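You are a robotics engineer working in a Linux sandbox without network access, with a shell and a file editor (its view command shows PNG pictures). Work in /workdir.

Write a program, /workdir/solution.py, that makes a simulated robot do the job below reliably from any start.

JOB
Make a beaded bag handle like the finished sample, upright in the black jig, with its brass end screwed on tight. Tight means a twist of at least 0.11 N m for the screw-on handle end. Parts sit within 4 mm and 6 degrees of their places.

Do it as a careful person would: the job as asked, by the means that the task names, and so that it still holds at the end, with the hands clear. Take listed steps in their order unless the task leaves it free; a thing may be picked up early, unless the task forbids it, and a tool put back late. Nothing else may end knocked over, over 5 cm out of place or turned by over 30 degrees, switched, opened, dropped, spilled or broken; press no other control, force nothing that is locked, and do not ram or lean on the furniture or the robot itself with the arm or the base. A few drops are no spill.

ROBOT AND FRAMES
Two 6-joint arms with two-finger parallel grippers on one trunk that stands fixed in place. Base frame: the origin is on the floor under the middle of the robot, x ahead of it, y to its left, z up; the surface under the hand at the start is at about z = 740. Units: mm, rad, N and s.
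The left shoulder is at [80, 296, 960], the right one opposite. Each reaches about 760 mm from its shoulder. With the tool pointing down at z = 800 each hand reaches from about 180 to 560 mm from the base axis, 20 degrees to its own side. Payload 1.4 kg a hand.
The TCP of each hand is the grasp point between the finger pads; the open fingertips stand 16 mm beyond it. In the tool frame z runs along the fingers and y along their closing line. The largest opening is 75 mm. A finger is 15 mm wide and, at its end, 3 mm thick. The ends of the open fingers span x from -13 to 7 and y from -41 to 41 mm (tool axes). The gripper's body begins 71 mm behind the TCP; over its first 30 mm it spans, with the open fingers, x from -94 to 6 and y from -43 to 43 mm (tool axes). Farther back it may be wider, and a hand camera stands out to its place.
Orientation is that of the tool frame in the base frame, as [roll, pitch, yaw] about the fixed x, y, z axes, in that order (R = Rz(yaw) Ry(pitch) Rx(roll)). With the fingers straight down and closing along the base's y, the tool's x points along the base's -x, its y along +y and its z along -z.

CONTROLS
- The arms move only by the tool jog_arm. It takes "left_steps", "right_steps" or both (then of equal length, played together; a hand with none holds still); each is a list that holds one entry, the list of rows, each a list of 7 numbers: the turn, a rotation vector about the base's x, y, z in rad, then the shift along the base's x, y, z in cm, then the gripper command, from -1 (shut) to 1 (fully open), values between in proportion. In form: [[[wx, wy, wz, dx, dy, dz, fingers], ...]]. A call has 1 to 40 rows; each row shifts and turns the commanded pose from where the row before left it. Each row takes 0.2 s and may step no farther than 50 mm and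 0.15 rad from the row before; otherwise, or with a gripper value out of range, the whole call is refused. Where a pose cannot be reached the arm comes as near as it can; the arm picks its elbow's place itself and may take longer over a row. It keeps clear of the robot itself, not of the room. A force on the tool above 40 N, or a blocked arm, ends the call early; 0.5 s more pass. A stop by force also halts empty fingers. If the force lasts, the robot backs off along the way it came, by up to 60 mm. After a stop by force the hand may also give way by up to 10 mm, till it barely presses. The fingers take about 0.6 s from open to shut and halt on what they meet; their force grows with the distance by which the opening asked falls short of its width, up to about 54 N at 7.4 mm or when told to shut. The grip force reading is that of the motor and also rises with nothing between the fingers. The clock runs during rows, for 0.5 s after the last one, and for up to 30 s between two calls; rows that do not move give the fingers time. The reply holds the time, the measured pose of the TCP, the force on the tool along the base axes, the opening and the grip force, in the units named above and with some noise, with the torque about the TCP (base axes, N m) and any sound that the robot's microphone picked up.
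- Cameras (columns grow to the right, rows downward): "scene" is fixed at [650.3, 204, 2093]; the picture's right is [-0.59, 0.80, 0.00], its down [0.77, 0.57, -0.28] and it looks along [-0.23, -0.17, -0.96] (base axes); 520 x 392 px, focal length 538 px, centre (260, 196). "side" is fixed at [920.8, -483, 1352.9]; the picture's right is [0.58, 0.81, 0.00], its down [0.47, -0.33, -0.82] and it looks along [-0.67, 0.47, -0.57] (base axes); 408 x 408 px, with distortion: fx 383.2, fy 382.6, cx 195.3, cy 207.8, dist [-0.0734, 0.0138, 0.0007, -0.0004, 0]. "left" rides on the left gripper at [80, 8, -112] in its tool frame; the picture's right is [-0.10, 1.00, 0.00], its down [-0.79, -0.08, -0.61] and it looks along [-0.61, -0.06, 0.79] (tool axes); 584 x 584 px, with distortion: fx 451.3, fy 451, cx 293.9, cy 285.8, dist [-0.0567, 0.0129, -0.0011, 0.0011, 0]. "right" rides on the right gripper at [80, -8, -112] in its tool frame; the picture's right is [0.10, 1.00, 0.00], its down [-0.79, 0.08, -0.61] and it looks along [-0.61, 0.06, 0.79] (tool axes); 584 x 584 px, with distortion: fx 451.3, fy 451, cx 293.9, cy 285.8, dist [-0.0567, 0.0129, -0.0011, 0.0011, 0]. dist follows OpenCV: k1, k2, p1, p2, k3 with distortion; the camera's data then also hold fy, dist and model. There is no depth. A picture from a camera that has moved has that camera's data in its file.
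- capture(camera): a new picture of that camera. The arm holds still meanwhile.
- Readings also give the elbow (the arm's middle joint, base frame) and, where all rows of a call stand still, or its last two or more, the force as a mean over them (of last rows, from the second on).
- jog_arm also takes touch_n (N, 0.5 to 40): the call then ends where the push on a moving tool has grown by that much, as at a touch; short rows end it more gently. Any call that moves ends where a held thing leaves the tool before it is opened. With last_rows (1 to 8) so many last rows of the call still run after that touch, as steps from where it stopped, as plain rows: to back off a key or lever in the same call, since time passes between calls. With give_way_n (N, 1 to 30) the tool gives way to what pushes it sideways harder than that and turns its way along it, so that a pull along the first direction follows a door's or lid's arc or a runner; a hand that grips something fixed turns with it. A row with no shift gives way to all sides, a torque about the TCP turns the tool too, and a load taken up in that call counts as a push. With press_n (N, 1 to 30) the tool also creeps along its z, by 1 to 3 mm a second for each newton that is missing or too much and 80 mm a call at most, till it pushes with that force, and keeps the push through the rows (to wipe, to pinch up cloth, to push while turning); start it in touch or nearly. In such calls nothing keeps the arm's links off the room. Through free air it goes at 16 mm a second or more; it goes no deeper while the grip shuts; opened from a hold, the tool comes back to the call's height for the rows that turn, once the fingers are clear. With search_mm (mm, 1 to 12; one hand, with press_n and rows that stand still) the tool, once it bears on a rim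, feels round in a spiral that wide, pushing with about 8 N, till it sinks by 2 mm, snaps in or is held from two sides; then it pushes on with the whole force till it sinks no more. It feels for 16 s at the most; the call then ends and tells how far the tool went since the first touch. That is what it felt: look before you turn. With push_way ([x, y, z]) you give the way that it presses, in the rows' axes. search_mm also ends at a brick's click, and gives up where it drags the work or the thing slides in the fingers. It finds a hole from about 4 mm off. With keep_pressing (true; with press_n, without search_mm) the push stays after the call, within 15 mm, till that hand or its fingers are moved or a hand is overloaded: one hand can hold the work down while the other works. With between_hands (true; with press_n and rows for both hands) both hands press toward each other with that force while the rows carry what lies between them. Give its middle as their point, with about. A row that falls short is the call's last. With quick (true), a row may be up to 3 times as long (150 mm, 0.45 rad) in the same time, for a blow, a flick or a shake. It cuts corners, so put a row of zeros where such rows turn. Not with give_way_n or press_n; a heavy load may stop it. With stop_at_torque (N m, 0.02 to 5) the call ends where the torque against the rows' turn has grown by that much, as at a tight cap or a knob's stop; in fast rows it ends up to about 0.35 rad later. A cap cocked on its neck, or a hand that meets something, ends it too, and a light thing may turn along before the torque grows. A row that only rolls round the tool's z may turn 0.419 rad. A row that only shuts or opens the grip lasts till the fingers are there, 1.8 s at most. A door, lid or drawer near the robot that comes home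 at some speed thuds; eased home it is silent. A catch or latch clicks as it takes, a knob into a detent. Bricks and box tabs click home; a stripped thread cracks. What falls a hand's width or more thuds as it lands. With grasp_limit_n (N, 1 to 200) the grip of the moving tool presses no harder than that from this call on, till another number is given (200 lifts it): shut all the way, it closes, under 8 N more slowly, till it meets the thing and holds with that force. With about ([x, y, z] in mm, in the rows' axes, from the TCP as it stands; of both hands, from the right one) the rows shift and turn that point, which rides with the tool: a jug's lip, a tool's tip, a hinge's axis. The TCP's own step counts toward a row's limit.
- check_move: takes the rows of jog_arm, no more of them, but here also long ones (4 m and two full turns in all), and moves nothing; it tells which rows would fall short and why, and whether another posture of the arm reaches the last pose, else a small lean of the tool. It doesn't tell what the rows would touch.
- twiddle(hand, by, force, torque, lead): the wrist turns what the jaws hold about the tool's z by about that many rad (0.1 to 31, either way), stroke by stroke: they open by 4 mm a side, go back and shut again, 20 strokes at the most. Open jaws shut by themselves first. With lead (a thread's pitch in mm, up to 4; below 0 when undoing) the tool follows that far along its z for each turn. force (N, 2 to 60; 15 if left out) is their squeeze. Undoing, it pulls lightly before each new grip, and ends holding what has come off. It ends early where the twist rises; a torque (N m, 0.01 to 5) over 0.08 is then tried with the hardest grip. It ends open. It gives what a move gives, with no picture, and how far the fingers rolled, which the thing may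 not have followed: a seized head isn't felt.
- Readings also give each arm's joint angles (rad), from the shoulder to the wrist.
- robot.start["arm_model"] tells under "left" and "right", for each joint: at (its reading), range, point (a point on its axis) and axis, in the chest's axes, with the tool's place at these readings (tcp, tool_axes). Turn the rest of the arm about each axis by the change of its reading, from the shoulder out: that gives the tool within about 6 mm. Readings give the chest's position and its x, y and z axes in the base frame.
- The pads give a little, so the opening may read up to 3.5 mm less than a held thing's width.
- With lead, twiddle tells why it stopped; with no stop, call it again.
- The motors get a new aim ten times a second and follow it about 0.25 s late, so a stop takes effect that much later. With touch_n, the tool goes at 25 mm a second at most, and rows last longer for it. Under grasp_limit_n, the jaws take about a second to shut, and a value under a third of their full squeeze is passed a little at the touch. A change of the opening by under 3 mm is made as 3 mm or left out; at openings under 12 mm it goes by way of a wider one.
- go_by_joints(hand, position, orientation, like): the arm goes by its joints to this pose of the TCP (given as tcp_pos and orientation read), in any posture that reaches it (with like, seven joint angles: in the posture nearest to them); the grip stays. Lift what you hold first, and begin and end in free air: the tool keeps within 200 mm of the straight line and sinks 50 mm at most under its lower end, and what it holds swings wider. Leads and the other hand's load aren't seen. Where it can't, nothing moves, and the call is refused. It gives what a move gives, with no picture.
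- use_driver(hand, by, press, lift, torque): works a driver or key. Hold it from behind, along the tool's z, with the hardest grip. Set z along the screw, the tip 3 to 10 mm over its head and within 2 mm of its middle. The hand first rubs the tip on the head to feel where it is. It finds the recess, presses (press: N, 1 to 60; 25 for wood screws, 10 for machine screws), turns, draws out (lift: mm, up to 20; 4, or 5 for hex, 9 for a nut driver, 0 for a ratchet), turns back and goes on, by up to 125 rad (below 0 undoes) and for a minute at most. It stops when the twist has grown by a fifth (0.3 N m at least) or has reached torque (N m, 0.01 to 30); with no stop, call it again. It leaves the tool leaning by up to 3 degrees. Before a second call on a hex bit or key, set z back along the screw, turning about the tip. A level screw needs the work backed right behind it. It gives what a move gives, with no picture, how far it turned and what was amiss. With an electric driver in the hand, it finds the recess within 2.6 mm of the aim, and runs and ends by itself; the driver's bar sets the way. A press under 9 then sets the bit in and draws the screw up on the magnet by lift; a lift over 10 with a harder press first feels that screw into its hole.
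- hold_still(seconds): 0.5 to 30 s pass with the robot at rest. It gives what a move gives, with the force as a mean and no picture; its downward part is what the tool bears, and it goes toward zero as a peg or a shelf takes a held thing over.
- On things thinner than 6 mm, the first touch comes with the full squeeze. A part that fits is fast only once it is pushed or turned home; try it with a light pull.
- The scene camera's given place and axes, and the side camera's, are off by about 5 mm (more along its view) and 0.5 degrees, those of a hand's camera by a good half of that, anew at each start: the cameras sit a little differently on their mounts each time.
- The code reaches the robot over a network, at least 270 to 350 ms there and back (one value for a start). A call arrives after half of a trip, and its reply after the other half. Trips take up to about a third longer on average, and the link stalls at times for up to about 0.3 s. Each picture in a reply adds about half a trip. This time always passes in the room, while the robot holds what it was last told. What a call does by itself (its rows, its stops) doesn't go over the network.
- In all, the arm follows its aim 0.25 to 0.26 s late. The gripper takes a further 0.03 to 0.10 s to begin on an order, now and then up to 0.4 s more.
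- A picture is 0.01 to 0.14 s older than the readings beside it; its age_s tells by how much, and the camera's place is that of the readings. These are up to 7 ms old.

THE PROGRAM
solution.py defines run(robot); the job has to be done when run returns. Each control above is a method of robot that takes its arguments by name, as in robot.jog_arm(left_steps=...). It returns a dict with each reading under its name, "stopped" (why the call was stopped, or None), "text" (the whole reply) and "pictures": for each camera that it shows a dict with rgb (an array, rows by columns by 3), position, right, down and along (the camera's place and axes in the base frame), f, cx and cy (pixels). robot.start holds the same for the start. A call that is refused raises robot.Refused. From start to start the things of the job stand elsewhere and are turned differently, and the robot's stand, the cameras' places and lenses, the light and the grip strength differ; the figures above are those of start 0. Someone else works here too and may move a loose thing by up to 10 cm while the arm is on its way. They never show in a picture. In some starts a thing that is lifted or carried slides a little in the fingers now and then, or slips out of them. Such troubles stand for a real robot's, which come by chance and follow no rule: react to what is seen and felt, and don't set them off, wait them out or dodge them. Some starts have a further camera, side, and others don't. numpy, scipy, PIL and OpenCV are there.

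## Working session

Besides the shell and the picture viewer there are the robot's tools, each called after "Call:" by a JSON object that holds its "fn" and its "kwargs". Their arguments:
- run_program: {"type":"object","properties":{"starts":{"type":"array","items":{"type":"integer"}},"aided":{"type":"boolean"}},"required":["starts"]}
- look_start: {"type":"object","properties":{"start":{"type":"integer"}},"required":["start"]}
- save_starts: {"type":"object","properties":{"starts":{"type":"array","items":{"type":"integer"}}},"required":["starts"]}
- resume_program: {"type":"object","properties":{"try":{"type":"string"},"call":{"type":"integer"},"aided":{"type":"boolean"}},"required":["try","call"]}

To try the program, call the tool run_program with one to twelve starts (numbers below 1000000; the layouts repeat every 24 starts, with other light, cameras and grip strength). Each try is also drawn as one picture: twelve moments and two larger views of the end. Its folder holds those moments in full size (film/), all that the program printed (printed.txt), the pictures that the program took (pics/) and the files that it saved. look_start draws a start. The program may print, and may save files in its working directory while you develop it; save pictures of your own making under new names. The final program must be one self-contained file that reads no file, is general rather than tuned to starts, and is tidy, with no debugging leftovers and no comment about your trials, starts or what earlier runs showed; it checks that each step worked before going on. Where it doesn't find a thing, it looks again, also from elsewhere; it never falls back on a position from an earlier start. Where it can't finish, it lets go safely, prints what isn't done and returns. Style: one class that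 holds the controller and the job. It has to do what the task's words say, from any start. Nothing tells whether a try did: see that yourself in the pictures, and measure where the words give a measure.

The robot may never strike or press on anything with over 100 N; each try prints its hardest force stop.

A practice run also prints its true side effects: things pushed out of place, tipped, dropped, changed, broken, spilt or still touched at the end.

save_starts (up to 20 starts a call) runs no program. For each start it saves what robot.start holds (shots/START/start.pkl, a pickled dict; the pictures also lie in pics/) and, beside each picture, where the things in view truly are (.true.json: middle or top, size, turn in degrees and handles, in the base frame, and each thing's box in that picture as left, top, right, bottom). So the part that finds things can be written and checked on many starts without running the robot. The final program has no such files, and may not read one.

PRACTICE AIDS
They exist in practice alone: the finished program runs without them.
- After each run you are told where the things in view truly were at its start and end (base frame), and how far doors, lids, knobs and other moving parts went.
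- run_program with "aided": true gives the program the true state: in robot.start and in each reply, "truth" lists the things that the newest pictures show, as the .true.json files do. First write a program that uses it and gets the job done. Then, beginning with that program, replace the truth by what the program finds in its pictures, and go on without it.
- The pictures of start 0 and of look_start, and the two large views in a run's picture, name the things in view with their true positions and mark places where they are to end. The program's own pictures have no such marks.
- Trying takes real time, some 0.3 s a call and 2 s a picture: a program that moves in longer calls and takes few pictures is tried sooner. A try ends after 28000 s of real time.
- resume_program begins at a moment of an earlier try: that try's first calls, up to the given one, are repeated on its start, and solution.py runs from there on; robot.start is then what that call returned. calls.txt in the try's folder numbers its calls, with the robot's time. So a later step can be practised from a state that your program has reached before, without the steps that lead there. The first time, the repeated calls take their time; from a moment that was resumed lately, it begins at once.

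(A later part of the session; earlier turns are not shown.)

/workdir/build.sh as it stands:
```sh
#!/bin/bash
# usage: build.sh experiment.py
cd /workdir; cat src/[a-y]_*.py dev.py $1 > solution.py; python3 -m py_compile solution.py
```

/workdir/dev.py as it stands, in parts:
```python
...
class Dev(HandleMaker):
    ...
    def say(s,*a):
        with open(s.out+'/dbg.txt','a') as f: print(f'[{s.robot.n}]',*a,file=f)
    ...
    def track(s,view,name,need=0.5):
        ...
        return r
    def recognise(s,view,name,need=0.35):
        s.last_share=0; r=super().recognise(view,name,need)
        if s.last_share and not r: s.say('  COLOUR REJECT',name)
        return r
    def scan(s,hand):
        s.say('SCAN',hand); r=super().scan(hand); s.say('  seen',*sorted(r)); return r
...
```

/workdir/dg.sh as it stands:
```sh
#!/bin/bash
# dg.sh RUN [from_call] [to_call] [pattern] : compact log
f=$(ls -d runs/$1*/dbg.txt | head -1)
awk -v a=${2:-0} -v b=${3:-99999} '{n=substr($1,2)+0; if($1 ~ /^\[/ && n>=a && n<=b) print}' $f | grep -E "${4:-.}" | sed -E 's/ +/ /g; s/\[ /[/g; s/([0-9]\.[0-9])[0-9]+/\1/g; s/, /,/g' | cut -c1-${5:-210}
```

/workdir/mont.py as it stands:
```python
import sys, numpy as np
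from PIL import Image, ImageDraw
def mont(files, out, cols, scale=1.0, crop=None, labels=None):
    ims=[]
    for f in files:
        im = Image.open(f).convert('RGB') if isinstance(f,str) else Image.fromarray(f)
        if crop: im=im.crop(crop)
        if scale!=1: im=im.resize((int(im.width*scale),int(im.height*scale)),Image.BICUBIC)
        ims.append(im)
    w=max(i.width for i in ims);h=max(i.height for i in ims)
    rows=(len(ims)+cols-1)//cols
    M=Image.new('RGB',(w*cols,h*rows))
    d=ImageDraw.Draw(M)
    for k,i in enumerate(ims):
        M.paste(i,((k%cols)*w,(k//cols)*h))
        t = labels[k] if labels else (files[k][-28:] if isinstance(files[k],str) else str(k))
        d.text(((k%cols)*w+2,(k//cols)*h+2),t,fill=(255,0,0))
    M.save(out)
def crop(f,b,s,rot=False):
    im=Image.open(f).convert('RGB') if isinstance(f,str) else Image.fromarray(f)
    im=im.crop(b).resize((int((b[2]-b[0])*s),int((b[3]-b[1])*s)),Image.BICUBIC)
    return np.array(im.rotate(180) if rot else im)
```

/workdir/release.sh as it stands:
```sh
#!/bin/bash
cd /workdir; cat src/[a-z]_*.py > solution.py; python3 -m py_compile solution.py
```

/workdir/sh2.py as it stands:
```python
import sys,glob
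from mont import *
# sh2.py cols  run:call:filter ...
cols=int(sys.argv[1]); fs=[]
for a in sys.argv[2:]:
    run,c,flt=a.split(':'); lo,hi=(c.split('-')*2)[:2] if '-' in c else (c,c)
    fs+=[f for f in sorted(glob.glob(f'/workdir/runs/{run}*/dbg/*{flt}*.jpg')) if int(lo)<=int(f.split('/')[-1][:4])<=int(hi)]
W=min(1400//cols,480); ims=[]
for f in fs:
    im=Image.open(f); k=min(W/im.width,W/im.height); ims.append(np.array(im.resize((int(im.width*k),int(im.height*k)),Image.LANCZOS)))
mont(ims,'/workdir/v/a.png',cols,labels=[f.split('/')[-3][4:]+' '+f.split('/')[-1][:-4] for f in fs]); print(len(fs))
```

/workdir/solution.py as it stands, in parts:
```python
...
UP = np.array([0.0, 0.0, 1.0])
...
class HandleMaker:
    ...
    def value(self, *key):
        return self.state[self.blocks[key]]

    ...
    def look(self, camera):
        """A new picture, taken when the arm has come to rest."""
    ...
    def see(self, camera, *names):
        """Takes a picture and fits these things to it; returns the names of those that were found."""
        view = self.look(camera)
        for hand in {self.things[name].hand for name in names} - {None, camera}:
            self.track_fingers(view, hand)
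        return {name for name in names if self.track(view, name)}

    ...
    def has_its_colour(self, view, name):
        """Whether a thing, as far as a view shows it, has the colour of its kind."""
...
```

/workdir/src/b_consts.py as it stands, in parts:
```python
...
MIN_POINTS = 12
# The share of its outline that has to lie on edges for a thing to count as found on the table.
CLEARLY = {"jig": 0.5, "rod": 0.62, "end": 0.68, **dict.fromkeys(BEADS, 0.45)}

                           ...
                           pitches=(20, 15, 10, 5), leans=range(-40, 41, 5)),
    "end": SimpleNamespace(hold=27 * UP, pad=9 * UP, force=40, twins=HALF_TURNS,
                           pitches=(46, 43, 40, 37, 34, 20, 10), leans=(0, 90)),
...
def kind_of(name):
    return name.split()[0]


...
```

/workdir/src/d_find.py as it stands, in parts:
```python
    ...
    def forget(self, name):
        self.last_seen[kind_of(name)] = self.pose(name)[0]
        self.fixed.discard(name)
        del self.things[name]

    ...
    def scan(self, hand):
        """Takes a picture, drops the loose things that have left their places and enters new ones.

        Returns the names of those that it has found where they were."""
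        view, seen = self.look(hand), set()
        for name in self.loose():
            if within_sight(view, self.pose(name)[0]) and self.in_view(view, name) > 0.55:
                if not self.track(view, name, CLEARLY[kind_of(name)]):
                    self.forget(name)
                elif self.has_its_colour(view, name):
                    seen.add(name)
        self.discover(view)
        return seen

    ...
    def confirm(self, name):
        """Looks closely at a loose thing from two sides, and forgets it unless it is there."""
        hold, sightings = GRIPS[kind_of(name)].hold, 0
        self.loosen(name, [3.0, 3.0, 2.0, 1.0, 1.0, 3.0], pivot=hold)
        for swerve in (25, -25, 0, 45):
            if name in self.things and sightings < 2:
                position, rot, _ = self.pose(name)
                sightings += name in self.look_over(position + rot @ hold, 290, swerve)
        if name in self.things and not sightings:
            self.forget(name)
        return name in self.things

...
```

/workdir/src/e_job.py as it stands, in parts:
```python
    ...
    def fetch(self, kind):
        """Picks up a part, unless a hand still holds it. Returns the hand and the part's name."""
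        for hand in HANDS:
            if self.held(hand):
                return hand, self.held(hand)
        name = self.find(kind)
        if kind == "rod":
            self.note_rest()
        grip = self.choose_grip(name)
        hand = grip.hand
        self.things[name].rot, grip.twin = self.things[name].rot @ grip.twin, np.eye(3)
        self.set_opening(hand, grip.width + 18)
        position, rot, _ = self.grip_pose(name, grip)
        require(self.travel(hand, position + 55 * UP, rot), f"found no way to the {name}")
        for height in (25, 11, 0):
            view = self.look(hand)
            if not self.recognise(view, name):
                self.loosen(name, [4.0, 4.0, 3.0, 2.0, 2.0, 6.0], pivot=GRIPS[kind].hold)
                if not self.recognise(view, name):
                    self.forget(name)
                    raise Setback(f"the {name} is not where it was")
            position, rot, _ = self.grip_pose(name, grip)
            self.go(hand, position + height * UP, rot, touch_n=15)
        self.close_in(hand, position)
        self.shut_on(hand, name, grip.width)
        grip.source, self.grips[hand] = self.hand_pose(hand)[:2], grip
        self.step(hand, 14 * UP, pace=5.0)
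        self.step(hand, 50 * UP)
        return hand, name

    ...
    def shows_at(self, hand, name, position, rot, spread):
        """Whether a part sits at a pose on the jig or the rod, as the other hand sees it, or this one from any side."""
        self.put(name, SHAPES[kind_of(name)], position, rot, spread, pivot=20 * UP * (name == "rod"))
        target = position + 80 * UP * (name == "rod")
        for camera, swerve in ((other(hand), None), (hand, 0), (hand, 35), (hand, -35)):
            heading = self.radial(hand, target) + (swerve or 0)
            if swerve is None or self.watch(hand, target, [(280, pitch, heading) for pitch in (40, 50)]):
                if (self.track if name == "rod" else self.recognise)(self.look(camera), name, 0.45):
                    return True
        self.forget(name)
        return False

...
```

Call:
{"fn": "run_program", "kwargs": {"starts": [1000,1001,1002,1003,1004,1005,1006,1007,1008,1009,1010,1011]}}

```text
start 1000: the program ran to its end; ended at 85 s after 37 calls; force stops 0; side effects: none; picture: runs/031_start1000/film.png
truly, at the start (base frame, mm): handle rod middle [515.0, -236.0, 766.0], turned 176.0 degrees; small round bead middle [478.0, 172.0, 759.0], turned -76.0 degrees; drum bead middle [393.0, 265.0, 757.0], turned -76.0 degrees; round bead middle [550.0, 134.0, 760.0], turned -76.0 degrees; barrel bead middle [433.0, 105.0, 760.0], turned -76.0 degrees; large round bead middle [523.0, 240.0, 763.0], turned -76.0 degrees; barrel bead middle [452.0, 279.0, 760.0], turned -76.0 degrees; round bead middle [407.0, 211.0, 760.0], turned -76.0 degrees; drum bead middle [491.0, 119.0, 757.0], turned -76.0 degrees; small round bead middle [510.0, 294.0, 759.0], turned -76.0 degrees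; screw-on handle end middle [684.0, -210.0, 759.0], turned -125.0 degrees; disc bead middle [420.0, 158.0, 755.0], turned -76.0 degrees; bicone bead middle [465.0, 226.0, 760.0], turned -76.0 degrees; rod rest middle [515.0, -229.0, 755.0], turned -94.0 degrees; bead board middle [471.0, 199.0, 748.0], turned -76.0 degrees
truly, at the end (base frame, mm): handle rod middle [515.0, -236.0, 766.0], turned 176.0 degrees; small round bead middle [478.0, 172.0, 759.0], turned -76.0 degrees; drum bead middle [393.0, 265.0, 757.0], turned -76.0 degrees; round bead middle [550.0, 134.0, 760.0], turned -76.0 degrees; barrel bead middle [433.0, 105.0, 760.0], turned -76.0 degrees; large round bead middle [523.0, 240.0, 763.0], turned -76.0 degrees; barrel bead middle [452.0, 279.0, 760.0], turned -76.0 degrees; round bead middle [407.0, 211.0, 760.0], turned -76.0 degrees; drum bead middle [491.0, 119.0, 757.0], turned -76.0 degrees; small round bead middle [510.0, 294.0, 759.0], turned -76.0 degrees; screw-on handle end middle [684.0, -210.0, 759.0], turned -125.0 degrees; rod rest middle [515.0, -229.0, 755.0], turned -94.0 degrees; bicone bead middle [465.0, 226.0, 760.0], turned -76.0 degrees; disc bead middle [420.0, 158.0, 755.0], turned -76.0 degrees; bead board middle [471.0, 199.0, 748.0], turned -76.0 degrees; sample sign middle [816.0, -280.0, 780.0], turned -90.0 degrees
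AttributeError: 'super' object has no attribute 'recognise'

start 1001: the program ran to its end; ended at 83 s after 37 calls; force stops 0; side effects: none; picture: runs/031_start1001/film.png
truly, at the start (base frame, mm): handle rod middle [370.0, -181.0, 766.0], turned -167.0 degrees; small round bead middle [493.0, 221.0, 759.0], turned -111.0 degrees; drum bead middle [476.0, 345.0, 757.0], turned -111.0 degrees; round bead middle [530.0, 148.0, 760.0], turned -111.0 degrees; barrel bead middle [418.0, 191.0, 760.0], turned -111.0 degrees; large round bead middle [569.0, 251.0, 763.0], turned -111.0 degrees; barrel bead middle [532.0, 324.0, 760.0], turned -111.0 degrees; round bead middle [457.0, 294.0, 760.0], turned -111.0 degrees; drum bead middle [474.0, 170.0, 757.0], turned -111.0 degrees; small round bead middle [588.0, 303.0, 759.0], turned -111.0 degrees; screw-on handle end middle [660.0, -161.0, 759.0], turned -108.0 degrees; rod rest middle [368.0, -174.0, 755.0], turned -77.0 degrees; disc bead middle [437.0, 242.0, 755.0], turned -111.0 degrees; bicone bead middle [513.0, 272.0, 760.0], turned -111.0 degrees; bead board middle [503.0, 247.0, 748.0], turned -111.0 degrees
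truly, at the end (base frame, mm): handle rod middle [370.0, -181.0, 766.0], turned -167.0 degrees; small round bead middle [493.0, 221.0, 759.0], turned -111.0 degrees; drum bead middle [476.0, 345.0, 757.0], turned -111.0 degrees; round bead middle [530.0, 148.0, 760.0], turned -111.0 degrees; barrel bead middle [418.0, 191.0, 760.0], turned -111.0 degrees; large round bead middle [569.0, 251.0, 763.0], turned -111.0 degrees; barrel bead middle [532.0, 324.0, 760.0], turned -111.0 degrees; round bead middle [457.0, 294.0, 760.0], turned -111.0 degrees; drum bead middle [474.0, 170.0, 757.0], turned -111.0 degrees; small round bead middle [588.0, 303.0, 759.0], turned -111.0 degrees; screw-on handle end middle [660.0, -161.0, 759.0], turned -108.0 degrees; rod rest middle [368.0, -174.0, 755.0], turned -77.0 degrees; disc bead middle [437.0, 242.0, 755.0], turned -111.0 degrees; bicone bead middle [513.0, 272.0, 760.0], turned -111.0 degrees; bead board middle [503.0, 247.0, 748.0], turned -111.0 degrees; sample handle middle [810.0, -130.0, 874.0], turned -90.0 degrees
AttributeError: 'super' object has no attribute 'recognise'

start 1002: the program ran to its end; ended at 82 s after 37 calls; force stops 0; side effects: none; picture: runs/031_start1002/film.png
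truly, at the start (base frame, mm): handle rod middle [510.0, -277.0, 766.0], turned 180.0 degrees; small round bead middle [461.0, 234.0, 759.0], turned -84.0 degrees; drum bead middle [390.0, 336.0, 757.0], turned -84.0 degrees; round bead middle [527.0, 186.0, 760.0], turned -84.0 degrees; barrel bead middle [408.0, 173.0, 760.0], turned -84.0 degrees; large round bead middle [515.0, 295.0, 763.0], turned -84.0 degrees; barrel bead middle [449.0, 343.0, 760.0], turned -84.0 degrees; round bead middle [396.0, 282.0, 760.0], turned -84.0 degrees; drum bead middle [468.0, 179.0, 757.0], turned -84.0 degrees; small round bead middle [509.0, 350.0, 759.0], turned -84.0 degrees; screw-on handle end middle [562.0, -222.0, 759.0], turned -94.0 degrees; disc bead middle [402.0, 227.0, 755.0], turned -84.0 degrees; bicone bead middle [455.0, 288.0, 760.0], turned -84.0 degrees; bead board middle [458.0, 261.0, 748.0], turned -84.0 degrees; rod rest middle [509.0, -270.0, 755.0], turned -90.0 degrees
truly, at the end (base frame, mm): handle rod middle [510.0, -277.0, 766.0], turned 180.0 degrees; small round bead middle [461.0, 234.0, 759.0], turned -84.0 degrees; drum bead middle [390.0, 336.0, 757.0], turned -84.0 degrees; round bead middle [527.0, 186.0, 760.0], turned -84.0 degrees; barrel bead middle [408.0, 173.0, 760.0], turned -84.0 degrees; large round bead middle [515.0, 295.0, 763.0], turned -84.0 degrees; barrel bead middle [449.0, 343.0, 760.0], turned -84.0 degrees; round bead middle [396.0, 282.0, 760.0], turned -84.0 degrees; drum bead middle [468.0, 179.0, 757.0], turned -84.0 degrees; small round bead middle [509.0, 350.0, 759.0], turned -84.0 degrees; screw-on handle end middle [562.0, -222.0, 759.0], turned -94.0 degrees; rod rest middle [509.0, -270.0, 755.0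], turned -90.0 degrees; disc bead middle [402.0, 227.0, 755.0], turned -84.0 degrees; bicone bead middle [455.0, 288.0, 760.0], turned -84.0 degrees; bead board middle [458.0, 261.0, 748.0], turned -84.0 degrees; sample sign middle [816.0, -280.0, 780.0], turned -90.0 degrees
AttributeError: 'super' object has no attribute 'recognise'

start 1003: the program ran to its end; ended at 90 s after 39 calls; force stops 0; side effects: none; picture: runs/031_start1003/film.png
truly, at the start (base frame, mm): handle rod middle [412.0, -289.0, 766.0], turned -140.0 degrees; small round bead middle [422.0, 213.0, 759.0], turned -115.0 degrees; drum bead middle [415.0, 338.0, 757.0], turned -115.0 degrees; round bead middle [452.0, 137.0, 760.0], turned -115.0 degrees; barrel bead middle [344.0, 189.0, 760.0], turned -115.0 degrees; large round bead middle [499.0, 237.0, 763.0], turned -115.0 degrees; barrel bead middle [469.0, 312.0, 760.0], turned -115.0 degrees; round bead middle [391.0, 288.0, 760.0], turned -115.0 degrees; drum bead middle [398.0, 163.0, 757.0], turned -115.0 degrees; small round bead middle [523.0, 286.0, 759.0], turned -115.0 degrees; screw-on handle end middle [662.0, -126.0, 759.0], turned -122.0 degrees; rod rest middle [407.0, -284.0, 755.0], turned -50.0 degrees; disc bead middle [367.0, 239.0, 755.0], turned -115.0 degrees; bicone bead middle [445.0, 262.0, 760.0], turned -115.0 degrees; bead board middle [433.0, 238.0, 748.0], turned -115.0 degrees
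truly, at the end (base frame, mm): handle rod middle [412.0, -289.0, 766.0], turned -140.0 degrees; small round bead middle [422.0, 213.0, 759.0], turned -115.0 degrees; drum bead middle [415.0, 338.0, 757.0], turned -115.0 degrees; round bead middle [452.0, 137.0, 760.0], turned -115.0 degrees; barrel bead middle [344.0, 189.0, 760.0], turned -115.0 degrees; large round bead middle [499.0, 237.0, 763.0], turned -115.0 degrees; barrel bead middle [469.0, 312.0, 760.0], turned -115.0 degrees; round bead middle [391.0, 288.0, 760.0], turned -115.0 degrees; drum bead middle [398.0, 163.0, 757.0], turned -115.0 degrees; small round bead middle [523.0, 286.0, 759.0], turned -115.0 degrees; screw-on handle end middle [662.0, -126.0, 759.0], turned -122.0 degrees; rod rest middle [407.0, -284.0, 755.0], turned -50.0 degrees; disc bead middle [367.0, 239.0, 755.0], turned -115.0 degrees; bicone bead middle [445.0, 262.0, 760.0], turned -115.0 degrees; bead board middle [433.0, 238.0, 748.0], turned -115.0 degrees; sample sign middle [816.0, -280.0, 780.0], turned -90.0 degrees
AttributeError: 'super' object has no attribute 'recognise'

start 1004: the program ran to its end; ended at 85 s after 37 calls; force stops 0; side effects: none; picture: runs/031_start1004/film.png
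truly, at the start (base frame, mm): handle rod middle [355.0, -181.0, 766.0], turned -174.0 degrees; small round bead middle [536.0, 226.0, 759.0], turned -92.0 degrees; drum bead middle [481.0, 339.0, 757.0], turned -92.0 degrees; round bead middle [594.0, 169.0, 760.0], turned -92.0 degrees; barrel bead middle [474.0, 174.0, 760.0], turned -92.0 degrees; large round bead middle [599.0, 279.0, 763.0], turned -92.0 degrees; barrel bead middle [541.0, 336.0, 760.0], turned -92.0 degrees; round bead middle [479.0, 284.0, 760.0], turned -92.0 degrees; drum bead middle [534.0, 172.0, 757.0], turned -92.0 degrees; small round bead middle [601.0, 334.0, 759.0], turned -92.0 degrees; screw-on handle end middle [484.0, -184.0, 759.0], turned -108.0 degrees; rod rest middle [354.0, -174.0, 755.0], turned -84.0 degrees; disc bead middle [477.0, 229.0, 755.0], turned -92.0 degrees; bicone bead middle [539.0, 281.0, 760.0], turned -92.0 degrees
truly, at the end (base frame, mm): handle rod middle [355.0, -181.0, 766.0], turned -174.0 degrees; small round bead middle [536.0, 226.0, 759.0], turned -92.0 degrees; drum bead middle [481.0, 339.0, 757.0], turned -92.0 degrees; round bead middle [594.0, 169.0, 760.0], turned -92.0 degrees; barrel bead middle [474.0, 174.0, 760.0], turned -92.0 degrees; large round bead middle [599.0, 279.0, 763.0], turned -92.0 degrees; barrel bead middle [541.0, 336.0, 760.0], turned -92.0 degrees; round bead middle [479.0, 284.0, 760.0], turned -92.0 degrees; drum bead middle [534.0, 172.0, 757.0], turned -92.0 degrees; small round bead middle [601.0, 334.0, 759.0], turned -92.0 degrees; screw-on handle end middle [484.0, -184.0, 759.0], turned -108.0 degrees; rod rest middle [354.0, -174.0, 755.0], turned -84.0 degrees; disc bead middle [477.0, 229.0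, 755.0], turned -92.0 degrees; bicone bead middle [539.0, 281.0, 760.0], turned -92.0 degrees; bead board middle [538.0, 254.0, 748.0], turned -92.0 degrees
AttributeError: 'super' object has no attribute 'recognise'

start 1005: the program ran to its end; ended at 83 s after 37 calls; force stops 0; side effects: none; picture: runs/031_start1005/film.png
truly, at the start (base frame, mm): handle rod middle [480.0, -301.0, 766.0], turned -174.0 degrees; small round bead middle [406.0, 245.0, 759.0], turned -100.0 degrees; drum bead middle [366.0, 363.0, 757.0], turned -100.0 degrees; round bead middle [456.0, 181.0, 760.0], turned -100.0 degrees; barrel bead middle [338.0, 200.0, 760.0], turned -100.0 degrees; large round bead middle [475.0, 289.0, 763.0], turned -100.0 degrees; barrel bead middle [425.0, 353.0, 760.0], turned -100.0 degrees; round bead middle [356.0, 309.0, 760.0], turned -100.0 degrees; drum bead middle [397.0, 191.0, 757.0], turned -100.0 degrees; small round bead middle [484.0, 343.0, 759.0], turned -100.0 degrees; screw-on handle end middle [567.0, -126.0, 759.0], turned -79.0 degrees; bicone bead middle [416.0, 299.0, 760.0], turned -100.0 degrees; disc bead middle [347.0, 255.0, 755.0], turned -100.0 degrees; bead board middle [411.0, 272.0, 748.0], turned -100.0 degrees; rod rest middle [479.0, -294.0, 755.0], turned -84.0 degrees
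truly, at the end (base frame, mm): handle rod middle [480.0, -301.0, 766.0], turned -174.0 degrees; small round bead middle [406.0, 245.0, 759.0], turned -100.0 degrees; drum bead middle [366.0, 363.0, 757.0], turned -100.0 degrees; round bead middle [456.0, 181.0, 760.0], turned -100.0 degrees; barrel bead middle [338.0, 200.0, 760.0], turned -100.0 degrees; large round bead middle [475.0, 289.0, 763.0], turned -100.0 degrees; barrel bead middle [425.0, 353.0, 760.0], turned -100.0 degrees; round bead middle [356.0, 309.0, 760.0], turned -100.0 degrees; drum bead middle [397.0, 191.0, 757.0], turned -100.0 degrees; small round bead middle [484.0, 343.0, 759.0], turned -100.0 degrees; screw-on handle end middle [567.0, -126.0, 759.0], turned -79.0 degrees; rod rest middle [479.0, -294.0, 755.0], turned -84.0 degrees; disc bead middle [347.0, 255.0, 755.0], turned -100.0 degrees; bicone bead middle [416.0, 299.0, 760.0], turned -100.0 degrees; bead board middle [411.0, 272.0, 748.0], turned -100.0 degrees; sample sign middle [816.0, -280.0, 780.0], turned -90.0 degrees
AttributeError: 'super' object has no attribute 'recognise'

start 1006: the program ran to its end; ended at 82 s after 37 calls; force stops 0; side effects: none; picture: runs/031_start1006/film.png
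truly, at the start (base frame, mm): handle rod middle [369.0, -276.0, 766.0], turned -162.0 degrees; small round bead middle [426.0, 147.0, 759.0], turned -123.0 degrees; drum bead middle [436.0, 272.0, 757.0], turned -123.0 degrees; round bead middle [446.0, 68.0, 760.0], turned -123.0 degrees; barrel bead middle [345.0, 134.0, 760.0], turned -123.0 degrees; large round bead middle [506.0, 160.0, 763.0], turned -123.0 degrees; barrel bead middle [486.0, 239.0, 760.0], turned -123.0 degrees; round bead middle [405.0, 226.0, 760.0], turned -123.0 degrees; drum bead middle [396.0, 101.0, 757.0], turned -123.0 degrees; small round bead middle [536.0, 206.0, 759.0], turned -123.0 degrees; screw-on handle end middle [530.0, -222.0, 759.0], turned -117.0 degrees; rod rest middle [366.0, -269.0, 755.0], turned -72.0 degrees; disc bead middle [375.0, 180.0, 755.0], turned -123.0 degrees; bead board middle [441.0, 170.0, 748.0], turned -123.0 degrees; bicone bead middle [456.0, 193.0, 760.0], turned -123.0 degrees
truly, at the end (base frame, mm): handle rod middle [369.0, -276.0, 766.0], turned -162.0 degrees; small round bead middle [426.0, 147.0, 759.0], turned -123.0 degrees; drum bead middle [436.0, 272.0, 757.0], turned -123.0 degrees; round bead middle [446.0, 68.0, 760.0], turned -123.0 degrees; barrel bead middle [345.0, 134.0, 760.0], turned -123.0 degrees; large round bead middle [506.0, 160.0, 763.0], turned -123.0 degrees; barrel bead middle [486.0, 239.0, 760.0], turned -123.0 degrees; round bead middle [405.0, 226.0, 760.0], turned -123.0 degrees; drum bead middle [396.0, 101.0, 757.0], turned -123.0 degrees; small round bead middle [536.0, 206.0, 759.0], turned -123.0 degrees; screw-on handle end middle [530.0, -222.0, 759.0], turned -117.0 degrees; rod rest middle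 [366.0, -269.0, 755.0], turned -72.0 degrees; disc bead middle [375.0, 180.0, 755.0], turned -123.0 degrees; bicone bead middle [456.0, 193.0, 760.0], turned -123.0 degrees; bead board middle [441.0, 170.0, 748.0], turned -123.0 degrees; sample sign middle [816.0, -280.0, 780.0], turned -90.0 degrees
AttributeError: 'super' object has no attribute 'recognise'

start 1007: the program ran to its end; ended at 82 s after 37 calls; force stops 0; side effects: none; picture: runs/031_start1007/film.png
truly, at the start (base frame, mm): handle rod middle [597.0, -324.0, 766.0], turned 144.0 degrees; small round bead middle [484.0, 246.0, 759.0], turned -124.0 degrees; drum bead middle [495.0, 371.0, 757.0], turned -124.0 degrees; round bead middle [503.0, 167.0, 760.0], turned -124.0 degrees; barrel bead middle [403.0, 234.0, 760.0], turned -124.0 degrees; large round bead middle [564.0, 259.0, 763.0], turned -124.0 degrees; barrel bead middle [545.0, 338.0, 760.0], turned -124.0 degrees; round bead middle [464.0, 325.0, 760.0], turned -124.0 degrees; drum bead middle [453.0, 200.0, 757.0], turned -124.0 degrees; small round bead middle [595.0, 305.0, 759.0], turned -124.0 degrees; screw-on handle end middle [733.0, -99.0, 759.0], turned -70.0 degrees; disc bead middle [434.0, 279.0, 755.0], turned -124.0 degrees; bicone bead middle [514.0, 292.0, 760.0], turned -124.0 degrees; rod rest middle [600.0, -318.0, 755.0], turned -126.0 degrees; bead board middle [499.0, 269.0, 748.0], turned -124.0 degrees
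truly, at the end (base frame, mm): handle rod middle [597.0, -324.0, 766.0], turned 144.0 degrees; small round bead middle [484.0, 246.0, 759.0], turned -124.0 degrees; drum bead middle [495.0, 371.0, 757.0], turned -124.0 degrees; round bead middle [503.0, 167.0, 760.0], turned -124.0 degrees; barrel bead middle [403.0, 234.0, 760.0], turned -124.0 degrees; large round bead middle [564.0, 259.0, 763.0], turned -124.0 degrees; barrel bead middle [545.0, 338.0, 760.0], turned -124.0 degrees; round bead middle [464.0, 325.0, 760.0], turned -124.0 degrees; drum bead middle [453.0, 200.0, 757.0], turned -124.0 degrees; small round bead middle [595.0, 305.0, 759.0], turned -124.0 degrees; screw-on handle end middle [733.0, -99.0, 759.0], turned -70.0 degrees; rod rest middle [600.0, -318.0, 755.0], turned -126.0 degrees; disc bead middle [434.0, 279.0, 755.0], turned -124.0 degrees; sample sign middle [816.0, -280.0, 780.0], turned -90.0 degrees; bicone bead middle [514.0, 292.0, 760.0], turned -124.0 degrees; bead board middle [499.0, 269.0, 748.0], turned -124.0 degrees
AttributeError: 'super' object has no attribute 'recognise'

start 1008: the program ran to its end; ended at 95 s after 45 calls; force stops 0; side effects: none; picture: runs/031_start1008/film.png
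truly, at the start (base frame, mm): handle rod middle [501.0, -250.0, 766.0], turned -158.0 degrees; small round bead middle [406.0, 242.0, 759.0], turned -75.0 degrees; drum bead middle [320.0, 334.0, 757.0], turned -75.0 degrees; round bead middle [478.0, 204.0, 760.0], turned -75.0 degrees; barrel bead middle [362.0, 174.0, 760.0], turned -75.0 degrees; large round bead middle [450.0, 311.0, 763.0], turned -75.0 degrees; barrel bead middle [378.0, 349.0, 760.0], turned -75.0 degrees; round bead middle [334.0, 281.0, 760.0], turned -75.0 degrees; drum bead middle [420.0, 189.0, 757.0], turned -75.0 degrees; small round bead middle [436.0, 364.0, 759.0], turned -75.0 degrees; screw-on handle end middle [587.0, -98.0, 759.0], turned -88.0 degrees; disc bead middle [348.0, 227.0, 755.0], turned -75.0 degrees; bicone bead middle [392.0, 296.0, 760.0], turned -75.0 degrees; bead board middle [399.0, 269.0, 748.0], turned -75.0 degrees; rod rest middle [497.0, -243.0, 755.0], turned -68.0 degrees
truly, at the end (base frame, mm): handle rod middle [501.0, -250.0, 766.0], turned -158.0 degrees; small round bead middle [406.0, 242.0, 759.0], turned -75.0 degrees; drum bead middle [320.0, 334.0, 757.0], turned -75.0 degrees; round bead middle [478.0, 204.0, 760.0], turned -75.0 degrees; barrel bead middle [362.0, 174.0, 760.0], turned -75.0 degrees; large round bead middle [450.0, 311.0, 763.0], turned -75.0 degrees; barrel bead middle [378.0, 349.0, 760.0], turned -75.0 degrees; round bead middle [334.0, 281.0, 760.0], turned -75.0 degrees; drum bead middle [420.0, 189.0, 757.0], turned -75.0 degrees; small round bead middle [436.0, 364.0, 759.0], turned -75.0 degrees; screw-on handle end middle [587.0, -98.0, 759.0], turned -88.0 degrees; rod rest middle [497.0, -243.0, 755.0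], turned -68.0 degrees; disc bead middle [348.0, 227.0, 755.0], turned -75.0 degrees; bead board middle [399.0, 269.0, 748.0], turned -75.0 degrees; sample sign middle [816.0, -280.0, 780.0], turned -90.0 degrees; bicone bead middle [392.0, 296.0, 760.0], turned -75.0 degrees
AttributeError: 'super' object has no attribute 'recognise'

start 1009: the program ran to its end; ended at 83 s after 37 calls; force stops 0; side effects: none; picture: runs/031_start1009/film.png
truly, at the start (base frame, mm): handle rod middle [524.0, -187.0, 766.0], turned 163.0 degrees; small round bead middle [422.0, 230.0, 759.0], turned -99.0 degrees; drum bead middle [379.0, 348.0, 757.0], turned -99.0 degrees; round bead middle [473.0, 167.0, 760.0], turned -99.0 degrees; barrel bead middle [355.0, 185.0, 760.0], turned -99.0 degrees; large round bead middle [490.0, 275.0, 763.0], turned -99.0 degrees; barrel bead middle [439.0, 339.0, 760.0], turned -99.0 degrees; round bead middle [371.0, 293.0, 760.0], turned -99.0 degrees; drum bead middle [414.0, 176.0, 757.0], turned -99.0 degrees; small round bead middle [498.0, 330.0, 759.0], turned -99.0 degrees; screw-on handle end middle [623.0, -90.0, 759.0], turned -123.0 degrees; disc bead middle [363.0, 239.0, 755.0], turned -99.0 degrees; bicone bead middle [430.0, 284.0, 760.0], turned -99.0 degrees; bead board middle [426.0, 257.0, 748.0], turned -99.0 degrees; rod rest middle [525.0, -180.0, 755.0], turned -107.0 degrees
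truly, at the end (base frame, mm): handle rod middle [524.0, -187.0, 766.0], turned 163.0 degrees; small round bead middle [422.0, 230.0, 759.0], turned -99.0 degrees; drum bead middle [379.0, 348.0, 757.0], turned -99.0 degrees; round bead middle [473.0, 167.0, 760.0], turned -99.0 degrees; barrel bead middle [355.0, 185.0, 760.0], turned -99.0 degrees; large round bead middle [490.0, 275.0, 763.0], turned -99.0 degrees; barrel bead middle [439.0, 339.0, 760.0], turned -99.0 degrees; round bead middle [371.0, 293.0, 760.0], turned -99.0 degrees; drum bead middle [414.0, 176.0, 757.0], turned -99.0 degrees; small round bead middle [498.0, 330.0, 759.0], turned -99.0 degrees; screw-on handle end middle [623.0, -90.0, 759.0], turned -123.0 degrees; rod rest middle [525.0, -180.0, 755.0], turned -107.0 degrees; disc bead middle [363.0, 239.0, 755.0], turned -99.0 degrees; bicone bead middle [430.0, 284.0, 760.0], turned -99.0 degrees; bead board middle [426.0, 257.0, 748.0], turned -99.0 degrees; sample handle middle [810.0, -130.0, 874.0], turned -90.0 degrees
AttributeError: 'super' object has no attribute 'recognise'

start 1010: the program ran to its end; ended at 304 s after 128 calls; force stops 0; side effects: none; picture: runs/031_start1010/film.png
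truly, at the start (base frame, mm): handle rod middle [504.0, -323.0, 766.0], turned 172.0 degrees; small round bead middle [539.0, 170.0, 759.0], turned -82.0 degrees; drum bead middle [464.0, 270.0, 757.0], turned -82.0 degrees; round bead middle [606.0, 124.0, 760.0], turned -82.0 degrees; barrel bead middle [487.0, 107.0, 760.0], turned -82.0 degrees; large round bead middle [590.0, 233.0, 763.0], turned -82.0 degrees; barrel bead middle [523.0, 279.0, 760.0], turned -82.0 degrees; round bead middle [472.0, 216.0, 760.0], turned -82.0 degrees; drum bead middle [547.0, 115.0, 757.0], turned -82.0 degrees; small round bead middle [583.0, 287.0, 759.0], turned -82.0 degrees; screw-on handle end middle [534.0, -148.0, 759.0], turned -90.0 degrees; rod rest middle [504.0, -316.0, 755.0], turned -98.0 degrees; disc bead middle [479.0, 161.0, 755.0], turned -82.0 degrees; bicone bead middle [531.0, 224.0, 760.0], turned -82.0 degrees; bead board middle [535.0, 197.0, 748.0], turned -82.0 degrees
truly, at the end (base frame, mm): handle rod middle [504.0, -323.0, 766.0], turned 172.0 degrees; small round bead middle [539.0, 170.0, 759.0], turned -82.0 degrees; drum bead middle [464.0, 270.0, 757.0], turned -82.0 degrees; round bead middle [606.0, 124.0, 760.0], turned -82.0 degrees; barrel bead middle [487.0, 107.0, 760.0], turned -82.0 degrees; large round bead middle [590.0, 233.0, 763.0], turned -82.0 degrees; barrel bead middle [523.0, 279.0, 760.0], turned -82.0 degrees; round bead middle [472.0, 216.0, 760.0], turned -82.0 degrees; drum bead middle [547.0, 115.0, 757.0], turned -82.0 degrees; small round bead middle [583.0, 287.0, 759.0], turned -82.0 degrees; screw-on handle end middle [534.0, -148.0, 759.0], turned -90.0 degrees; rod rest middle [504.0, -316.0, 755.0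], turned -98.0 degrees; disc bead middle [479.0, 161.0, 755.0], turned -82.0 degrees; bicone bead middle [531.0, 224.0, 760.0], turned -82.0 degrees; sample sign middle [816.0, -280.0, 780.0], turned -90.0 degrees; bead board middle [535.0, 197.0, 748.0], turned -82.0 degrees
SETBACK found no rod part
AttributeError: 'super' object has no attribute 'recognise'

start 1011: the program ran to its end; ended at 82 s after 37 calls; force stops 0; side effects: none; picture: runs/031_start1011/film.png
truly, at the start (base frame, mm): handle rod middle [355.0, -190.0, 766.0], turned 179.0 degrees; small round bead middle [496.0, 244.0, 759.0], turned -97.0 degrees; drum bead middle [450.0, 360.0, 757.0], turned -97.0 degrees; round bead middle [548.0, 182.0, 760.0], turned -97.0 degrees; barrel bead middle [429.0, 197.0, 760.0], turned -97.0 degrees; large round bead middle [562.0, 291.0, 763.0], turned -97.0 degrees; barrel bead middle [509.0, 353.0, 760.0], turned -97.0 degrees; round bead middle [443.0, 306.0, 760.0], turned -97.0 degrees; drum bead middle [489.0, 189.0, 757.0], turned -97.0 degrees; small round bead middle [569.0, 345.0, 759.0], turned -97.0 degrees; screw-on handle end middle [617.0, -140.0, 759.0], turned -63.0 degrees; rod rest middle [355.0, -183.0, 755.0], turned -91.0 degrees; disc bead middle [436.0, 251.0, 755.0], turned -97.0 degrees; bicone bead middle [503.0, 298.0, 760.0], turned -97.0 degrees; bead board middle [499.0, 271.0, 748.0], turned -97.0 degrees
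truly, at the end (base frame, mm): handle rod middle [355.0, -190.0, 766.0], turned 179.0 degrees; small round bead middle [496.0, 244.0, 759.0], turned -97.0 degrees; drum bead middle [450.0, 360.0, 757.0], turned -97.0 degrees; round bead middle [548.0, 182.0, 760.0], turned -97.0 degrees; barrel bead middle [429.0, 197.0, 760.0], turned -97.0 degrees; large round bead middle [562.0, 291.0, 763.0], turned -97.0 degrees; barrel bead middle [509.0, 353.0, 760.0], turned -97.0 degrees; round bead middle [443.0, 306.0, 760.0], turned -97.0 degrees; drum bead middle [489.0, 189.0, 757.0], turned -97.0 degrees; small round bead middle [569.0, 345.0, 759.0], turned -97.0 degrees; screw-on handle end middle [617.0, -140.0, 759.0], turned -63.0 degrees; rod rest middle [355.0, -183.0, 755.0], turned -91.0 degrees; disc bead middle [436.0, 251.0, 755.0], turned -97.0 degrees; bicone bead middle [503.0, 298.0, 760.0], turned -97.0 degrees; bead board middle [499.0, 271.0, 748.0], turned -97.0 degrees
AttributeError: 'super' object has no attribute 'recognise'
```

```bash
cd /workdir && cat > ed.py <<'EOF'
def sub(f,a,b,n=1):
    f='/workdir/'+f; s=open(f).read(); assert s.count(a)==n,(f,a,s.count(a)); open(f,'w').write(s.replace(a,b))
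def swap(f,a,b,new):
    f='/workdir/'+f; s=open(f).read(); i=s.index(a); j=s.index(b,i+1); open(f,'w').write(s[:i]+new+s[j:])
EOF
cat > lint.py <<'EOF'
import ast,sys,builtins
src=open('/workdir/solution.py').read(); t=ast.parse(src)
defs={n.name for n in ast.walk(t) if isinstance(n,ast.FunctionDef)}
attrs={n.attr for n in ast.walk(t) if isinstance(n,ast.Attribute) and isinstance(n.ctx,ast.Store)}
for n in ast.walk(t):
    if isinstance(n,ast.Attribute) and isinstance(n.value,ast.Name) and n.value.id=='self' and n.attr not in defs|attrs: print('unknown attr',n.attr,n.lineno)
    if isinstance(n,ast.Attribute) and isinstance(n.value,ast.Call) and getattr(n.value.func,'id','')=='super':
        cls=[c for c in t.body if isinstance(c,ast.ClassDef) and c.name=='HandleMaker'][0]
        if n.attr not in {f.name for f in cls.body if isinstance(f,ast.FunctionDef)}: print('unknown super',n.attr,n.lineno)
import symtable
top=symtable.symtable(src,'s','exec'); G={s.get_name() for s in top.get_symbols() if s.is_assigned() or s.is_imported() or s.is_namespace()}
def walk(tb):
    for s in tb.get_symbols():
        if s.is_global() and s.is_referenced() and s.get_name() not in G and not hasattr(builtins,s.get_name()) and s.get_name()!='RESUME': print('undefined',s.get_name(),tb.get_name())
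    for c in tb.get_children(): walk(c)
walk(top)
if '-u' in sys.argv:
    import re
    for name in sorted(G|defs|attrs):
        if len(re.findall(r'\b'+name+r'\b',src))<2: print('unused',name)
    print('long lines',[i+1 for i,l in enumerate(src.splitlines()) if len(l)>120])
print('lint done')
EOF
python3 - <<'EOF'
from ed import *
sub('src/e_job.py','if not self.recognise(view, name):','if not self.track(view, name, 0.4):',2)
sub('src/e_job.py','''                if (self.track if name == "rod" else self.recognise)(self.look(camera), name, 0.45):
                    return True
''','''                view = self.look(camera)
                if self.track(view, name, 0.45) and (name == "rod" or self.has_its_colour(view, name)):
                    return True
''')
sub('src/b_consts.py','hold=27 * UP, pad=9 * UP','hold=29 * UP, pad=9 * UP')
swap('dev.py','    def recognise(','    def scan(','''    def has_its_colour(s,view,name):
        r=super().has_its_colour(view,name)
        if not r: s.say('  COLOUR REJECT',name)
        return r
''')
EOF
sed -i 's/python3 -m py_compile solution.py/python3 lint.py/' build.sh; sed -i 's/python3 -m py_compile solution.py/python3 lint.py -u/' release.sh; ./build.sh x13.py; grep -n recognise solution.py
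./dg.sh 031_start1010 0 130 'track.* rod|SETB|REJECT' 170 | head -40
```

```text
lint done
[30] track right rod 0.8 (0.8 n=262) px [-0.9 0.8] pos [479.5 -429.1 766.0] d [0.3 -0.7 0.0] z [8.5 56.6] yaw 172.0
[32] track right rod 0.7 (0.7 n=264) px [-2.2 -0.5] pos [479.7 -429.3 766.7] d [0.1 -0.1 0.6] z [8.4 56.6] yaw 173.9
[34] track right rod 0.0 (0.4 n=219) px [0. 0.] pos [479.7 -429.3 766.7] d [0. 0. 0.] z [8.4 56.6] yaw 173.9
[34] track right rod 0.0 (0.4 n=262) px [0. 0.] pos [484.3 -418.8 766. ] d [0. 0. 0.] z [7.9 56.7] yaw 172.0
[52] track right rod 0.0 (0.3 n=232) px [0. 0.] pos [522.3 -137.1 766. ] d [0. 0. 0.] z [-8.9 -56.5] yaw -9.0
[52] track right rod 0.8 (0.8 n=251) px [-2.8 0.5] pos [479.6 -428.3 765.9] d [0.3 -2.3 -0.0] z [8.3 56.6] yaw 171.1
[54] track right rod 0.7 (0.7 n=267) px [-1.4 0.2] pos [479.8 -428.6 766.1] d [0.2 -0.3 0.1] z [8.2 56.7 ] yaw 172.1
[56] track right rod 0.0 (0.5 n=235) px [0. 0.] pos [479.8 -428.6 766.1] d [0. 0. 0.] z [8.2 56.7 ] yaw 172.1
[56] track right rod 0.0 (0.3 n=266) px [0. 0.] pos [481.6 -421.2 766. ] d [0. 0. 0.] z [8.9 56.5] yaw 171.0
[64] track right rod 0.9 (0.9 n=174) px [-2.1 0.8] pos [479.8 -428.3 765.8] d [0.8 -2.4 -0.1] z [8.5 56.6] yaw 170.6
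[66] track right rod 0.7 (0.7 n=261) px [-0.5 0.2] pos [479.8 -428.4 766.6 ] d [0.0 -0.0 0.7 ] z [8.3 56.6] yaw 172.9
[68] track right rod 0.0 (0.5 n=231) px [0. 0.] pos [479.8 -428.4 766.6 ] d [0. 0. 0.] z [8.3 56.6] yaw 172.9
[68] track right rod 0.0 (0.4 n=269) px [0. 0.] pos [484.3 -418.8 766. ] d [0. 0. 0.] z [7.9 56.7] yaw 172.0
[78] track right rod 0.0 (0.4 n=259) px [0. 0.] pos [522.3 -139.5 766. ] d [0. 0. 0.] z [-8.9 -56.5] yaw -9.0
[82] track right rod 0.0 (0.2 n=218) px [0. 0.] pos [522.3 -149.1 766. ] d [0. 0. 0.] z [-8.9 -56.5] yaw -9.0
[86] track right rod 0.7 (0.7 n=124) px [-1.9 -1.1] pos [522.1 -132.8 766.1] d [-0.2 -2.9 0.1] z [-8.0 -56.7] yaw -8.9
[90] track right rod 0.9 (0.9 n=213) px [-4.5 -1.3] pos [480.1 -429.3 765.8] d [0.6 -3.2 -0.1] z [8.2 56.7 ] yaw 171.7
[92] track right rod 0.7 (0.7 n=255) px [1.7 0.4] pos [479.7 -428.6 766.5] d [-0.3 0.6 0.7] z [8.2 56.7 ] yaw 172.3
[94] track right rod 0.0 (0.4 n=224) px [0. 0.] pos [479.7 -428.6 766.5] d [0. 0. 0.] z [8.2 56.7 ] yaw 172.3
[94] track right rod 0.0 (0.3 n=267) px [0. 0.] pos [484.3 -418.8 766. ] d [0. 0. 0.] z [7.9 56.7] yaw 172.0
[94] track right rod 0.0 (0.3 n=269) px [0. 0.] pos [514.3 -146.6 766. ] d [0. 0. 0.] z [-5.9 -56.9] yaw -6.0
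[102] track right rod 0.7 (0.7 n=155) px [-1.0 3.1 ] pos [481.0 -421.1 765.5] d [4.4 0.0 -0.4] z [8.2 56.6] yaw 171.7
[104] track right rod 0.7 (0.7 n=266) px [-12.5 -7.2 ] pos [480.1 -425.7 766.2] d [-0.9 -4.6 0.6] z [8.3 56.6] yaw 172.2
[106] track right rod 0.0 (0.6 n=224) px [0. 0.] pos [480.1 -425.7 766.2] d [0. 0. 0.] z [8.3 56.6] yaw 172.2
[106] track right rod 0.0 (0.3 n=261) px [0. 0.] pos [484.3 -416.4 766. ] d [0. 0. 0.] z [7.9 56.7] yaw 172.0
[108] SETBACK found no rod part
[113] track right rod 0.8 (0.8 n=249) px [-4.4 2.0] pos [480.6 -427.4 765.7] d [1.6 -3.8 -0.2] z [8.3 56.6] yaw 171.2
[115] track right rod 0.7 (0.7 n=260) px [-0.5 0.2] pos [480.3 -427.4 766.8] d [-0.3 -0.0 1.1] z [8.3 56.6] yaw 173.0
[117] track right rod 0.0 (0.4 n=221) px [0. 0.] pos [480.3 -427.4 766.8] d [0. 0. 0.] z [8.3 56.6] yaw 173.0
[117] track right rod 0.0 (0.4 n=263) px [0. 0.] pos [484.3 -416.4 766. ] d [0. 0. 0.] z [7.9 56.7] yaw 172.0
[117] track right rod 0.0 (0.2 n=269) px [0. 0.] pos [514.1 -144.2 766. ] d [0. 0. 0.] z [-4.9 -57.0] yaw -5.0
[119] track right rod 0.9 (0.9 n=172) px [-3.2 1.2] pos [480.1 -427.1 765.8] d [1.1 -3.5 -0.1] z [8.4 56.6] yaw 170.5
[121] track right rod 0.7 (0.7 n=262) px [-0.0 -0.3] pos [479.5 -427.0 766.8 ] d [-0.5 0.0 0.9] z [8.3 56.6] yaw 172.5
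[123] track right rod 0.0 (0.5 n=229) px [0. 0.] pos [479.5 -427.0 766.8 ] d [0. 0. 0.] z [8.3 56.6] yaw 172.5
[123] track right rod 0.6 (0.6 n=232) px [-12.6 -0.1] pos [480.3 -426.2 766.5] d [-3.9 -7.3 0.5] z [8.5 56.6] yaw 171.7
[125] track right rod 0.7 (0.7 n=240) px [-0.9 -0.0] pos [480.1 -426.6 766.5] d [-0.2 -0.4 0.0] z [8.5 56.6] yaw 172.6
```

```bash
cd /workdir && python3 sh2.py 4 031_start1010:30-34:rod 031_start1010:86:rod 031_start1010:102-106:rod; for d in runs/031_start*; do grep -E "track right rod" $d/dbg.txt | head -5 | awk '{printf "%s:%s ", $1,$5}'; echo; done
```

```text
9
[30]:0.91 [32]:0.93 [34]:0.91 
[30]:0.93 [32]:0.89 [34]:0.78 
[30]:0.92 [32]:0.80 [34]:0.75 
[30]:0.86 [32]:0.78 [34]:0.00 [34]:0.62 [36]:0.72 
[30]:0.88 [32]:0.93 [34]:0.95 
[30]:0.93 [32]:0.81 [34]:0.81 
[30]:0.76 [32]:0.76 [34]:0.73 
[30]:0.89 [32]:0.92 [34]:0.79 
[38]:0.91 [40]:0.77 [42]:0.71 
[30]:0.98 [32]:0.85 [34]:0.78 
[30]:0.89 [32]:0.74 [34]:0.00 [34]:0.00 [52]:0.00 
[30]:0.87 [32]:0.87 [34]:0.81 
```

View /workdir/v/a.png

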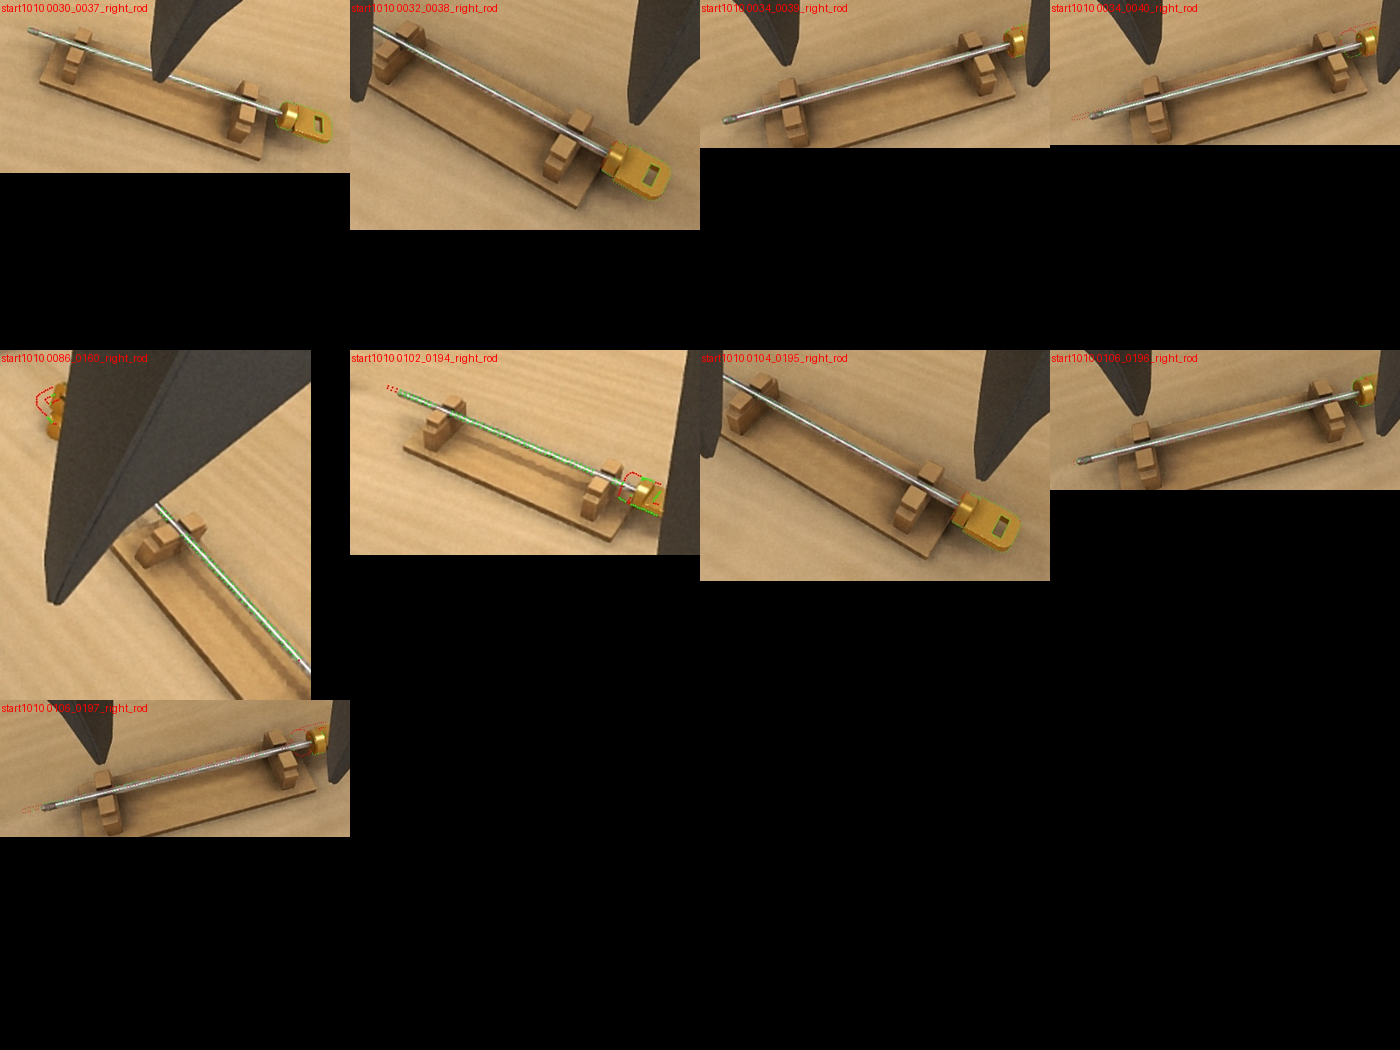

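```bash
cd /workdir && python3 - <<'EOF'
from ed import *
sub('src/d_find.py','''                if not self.track(view, name, CLEARLY[kind_of(name)]):
                    self.forget(name)
                elif self.has_its_colour(view, name):
''','''                share = self.track(view, name, FAINTLY)
                if not share:
                    self.forget(name)
                elif share > CLEARLY[kind_of(name)] and self.has_its_colour(view, name):
''')
sub('src/d_find.py','position + rot @ hold, 290','position + rot @ hold / 2, 290')
sub('src/b_consts.py','''# The share of its outline that has to lie on edges for a thing to count as found on the table.
''','''# The share of its outline that has to lie on edges for a thing to count as still there, and as found on the table.
FAINTLY = 0.35
''')
sub('src/e_job.py','if not self.track(view, name, 0.4):','if not self.track(view, name, FAINTLY):',2)
EOF
./build.sh x13.py; rm -rf runs/031_start100[0-9]/pics runs/031_start100[0-9]/log.pkl
```

```text
lint done
```

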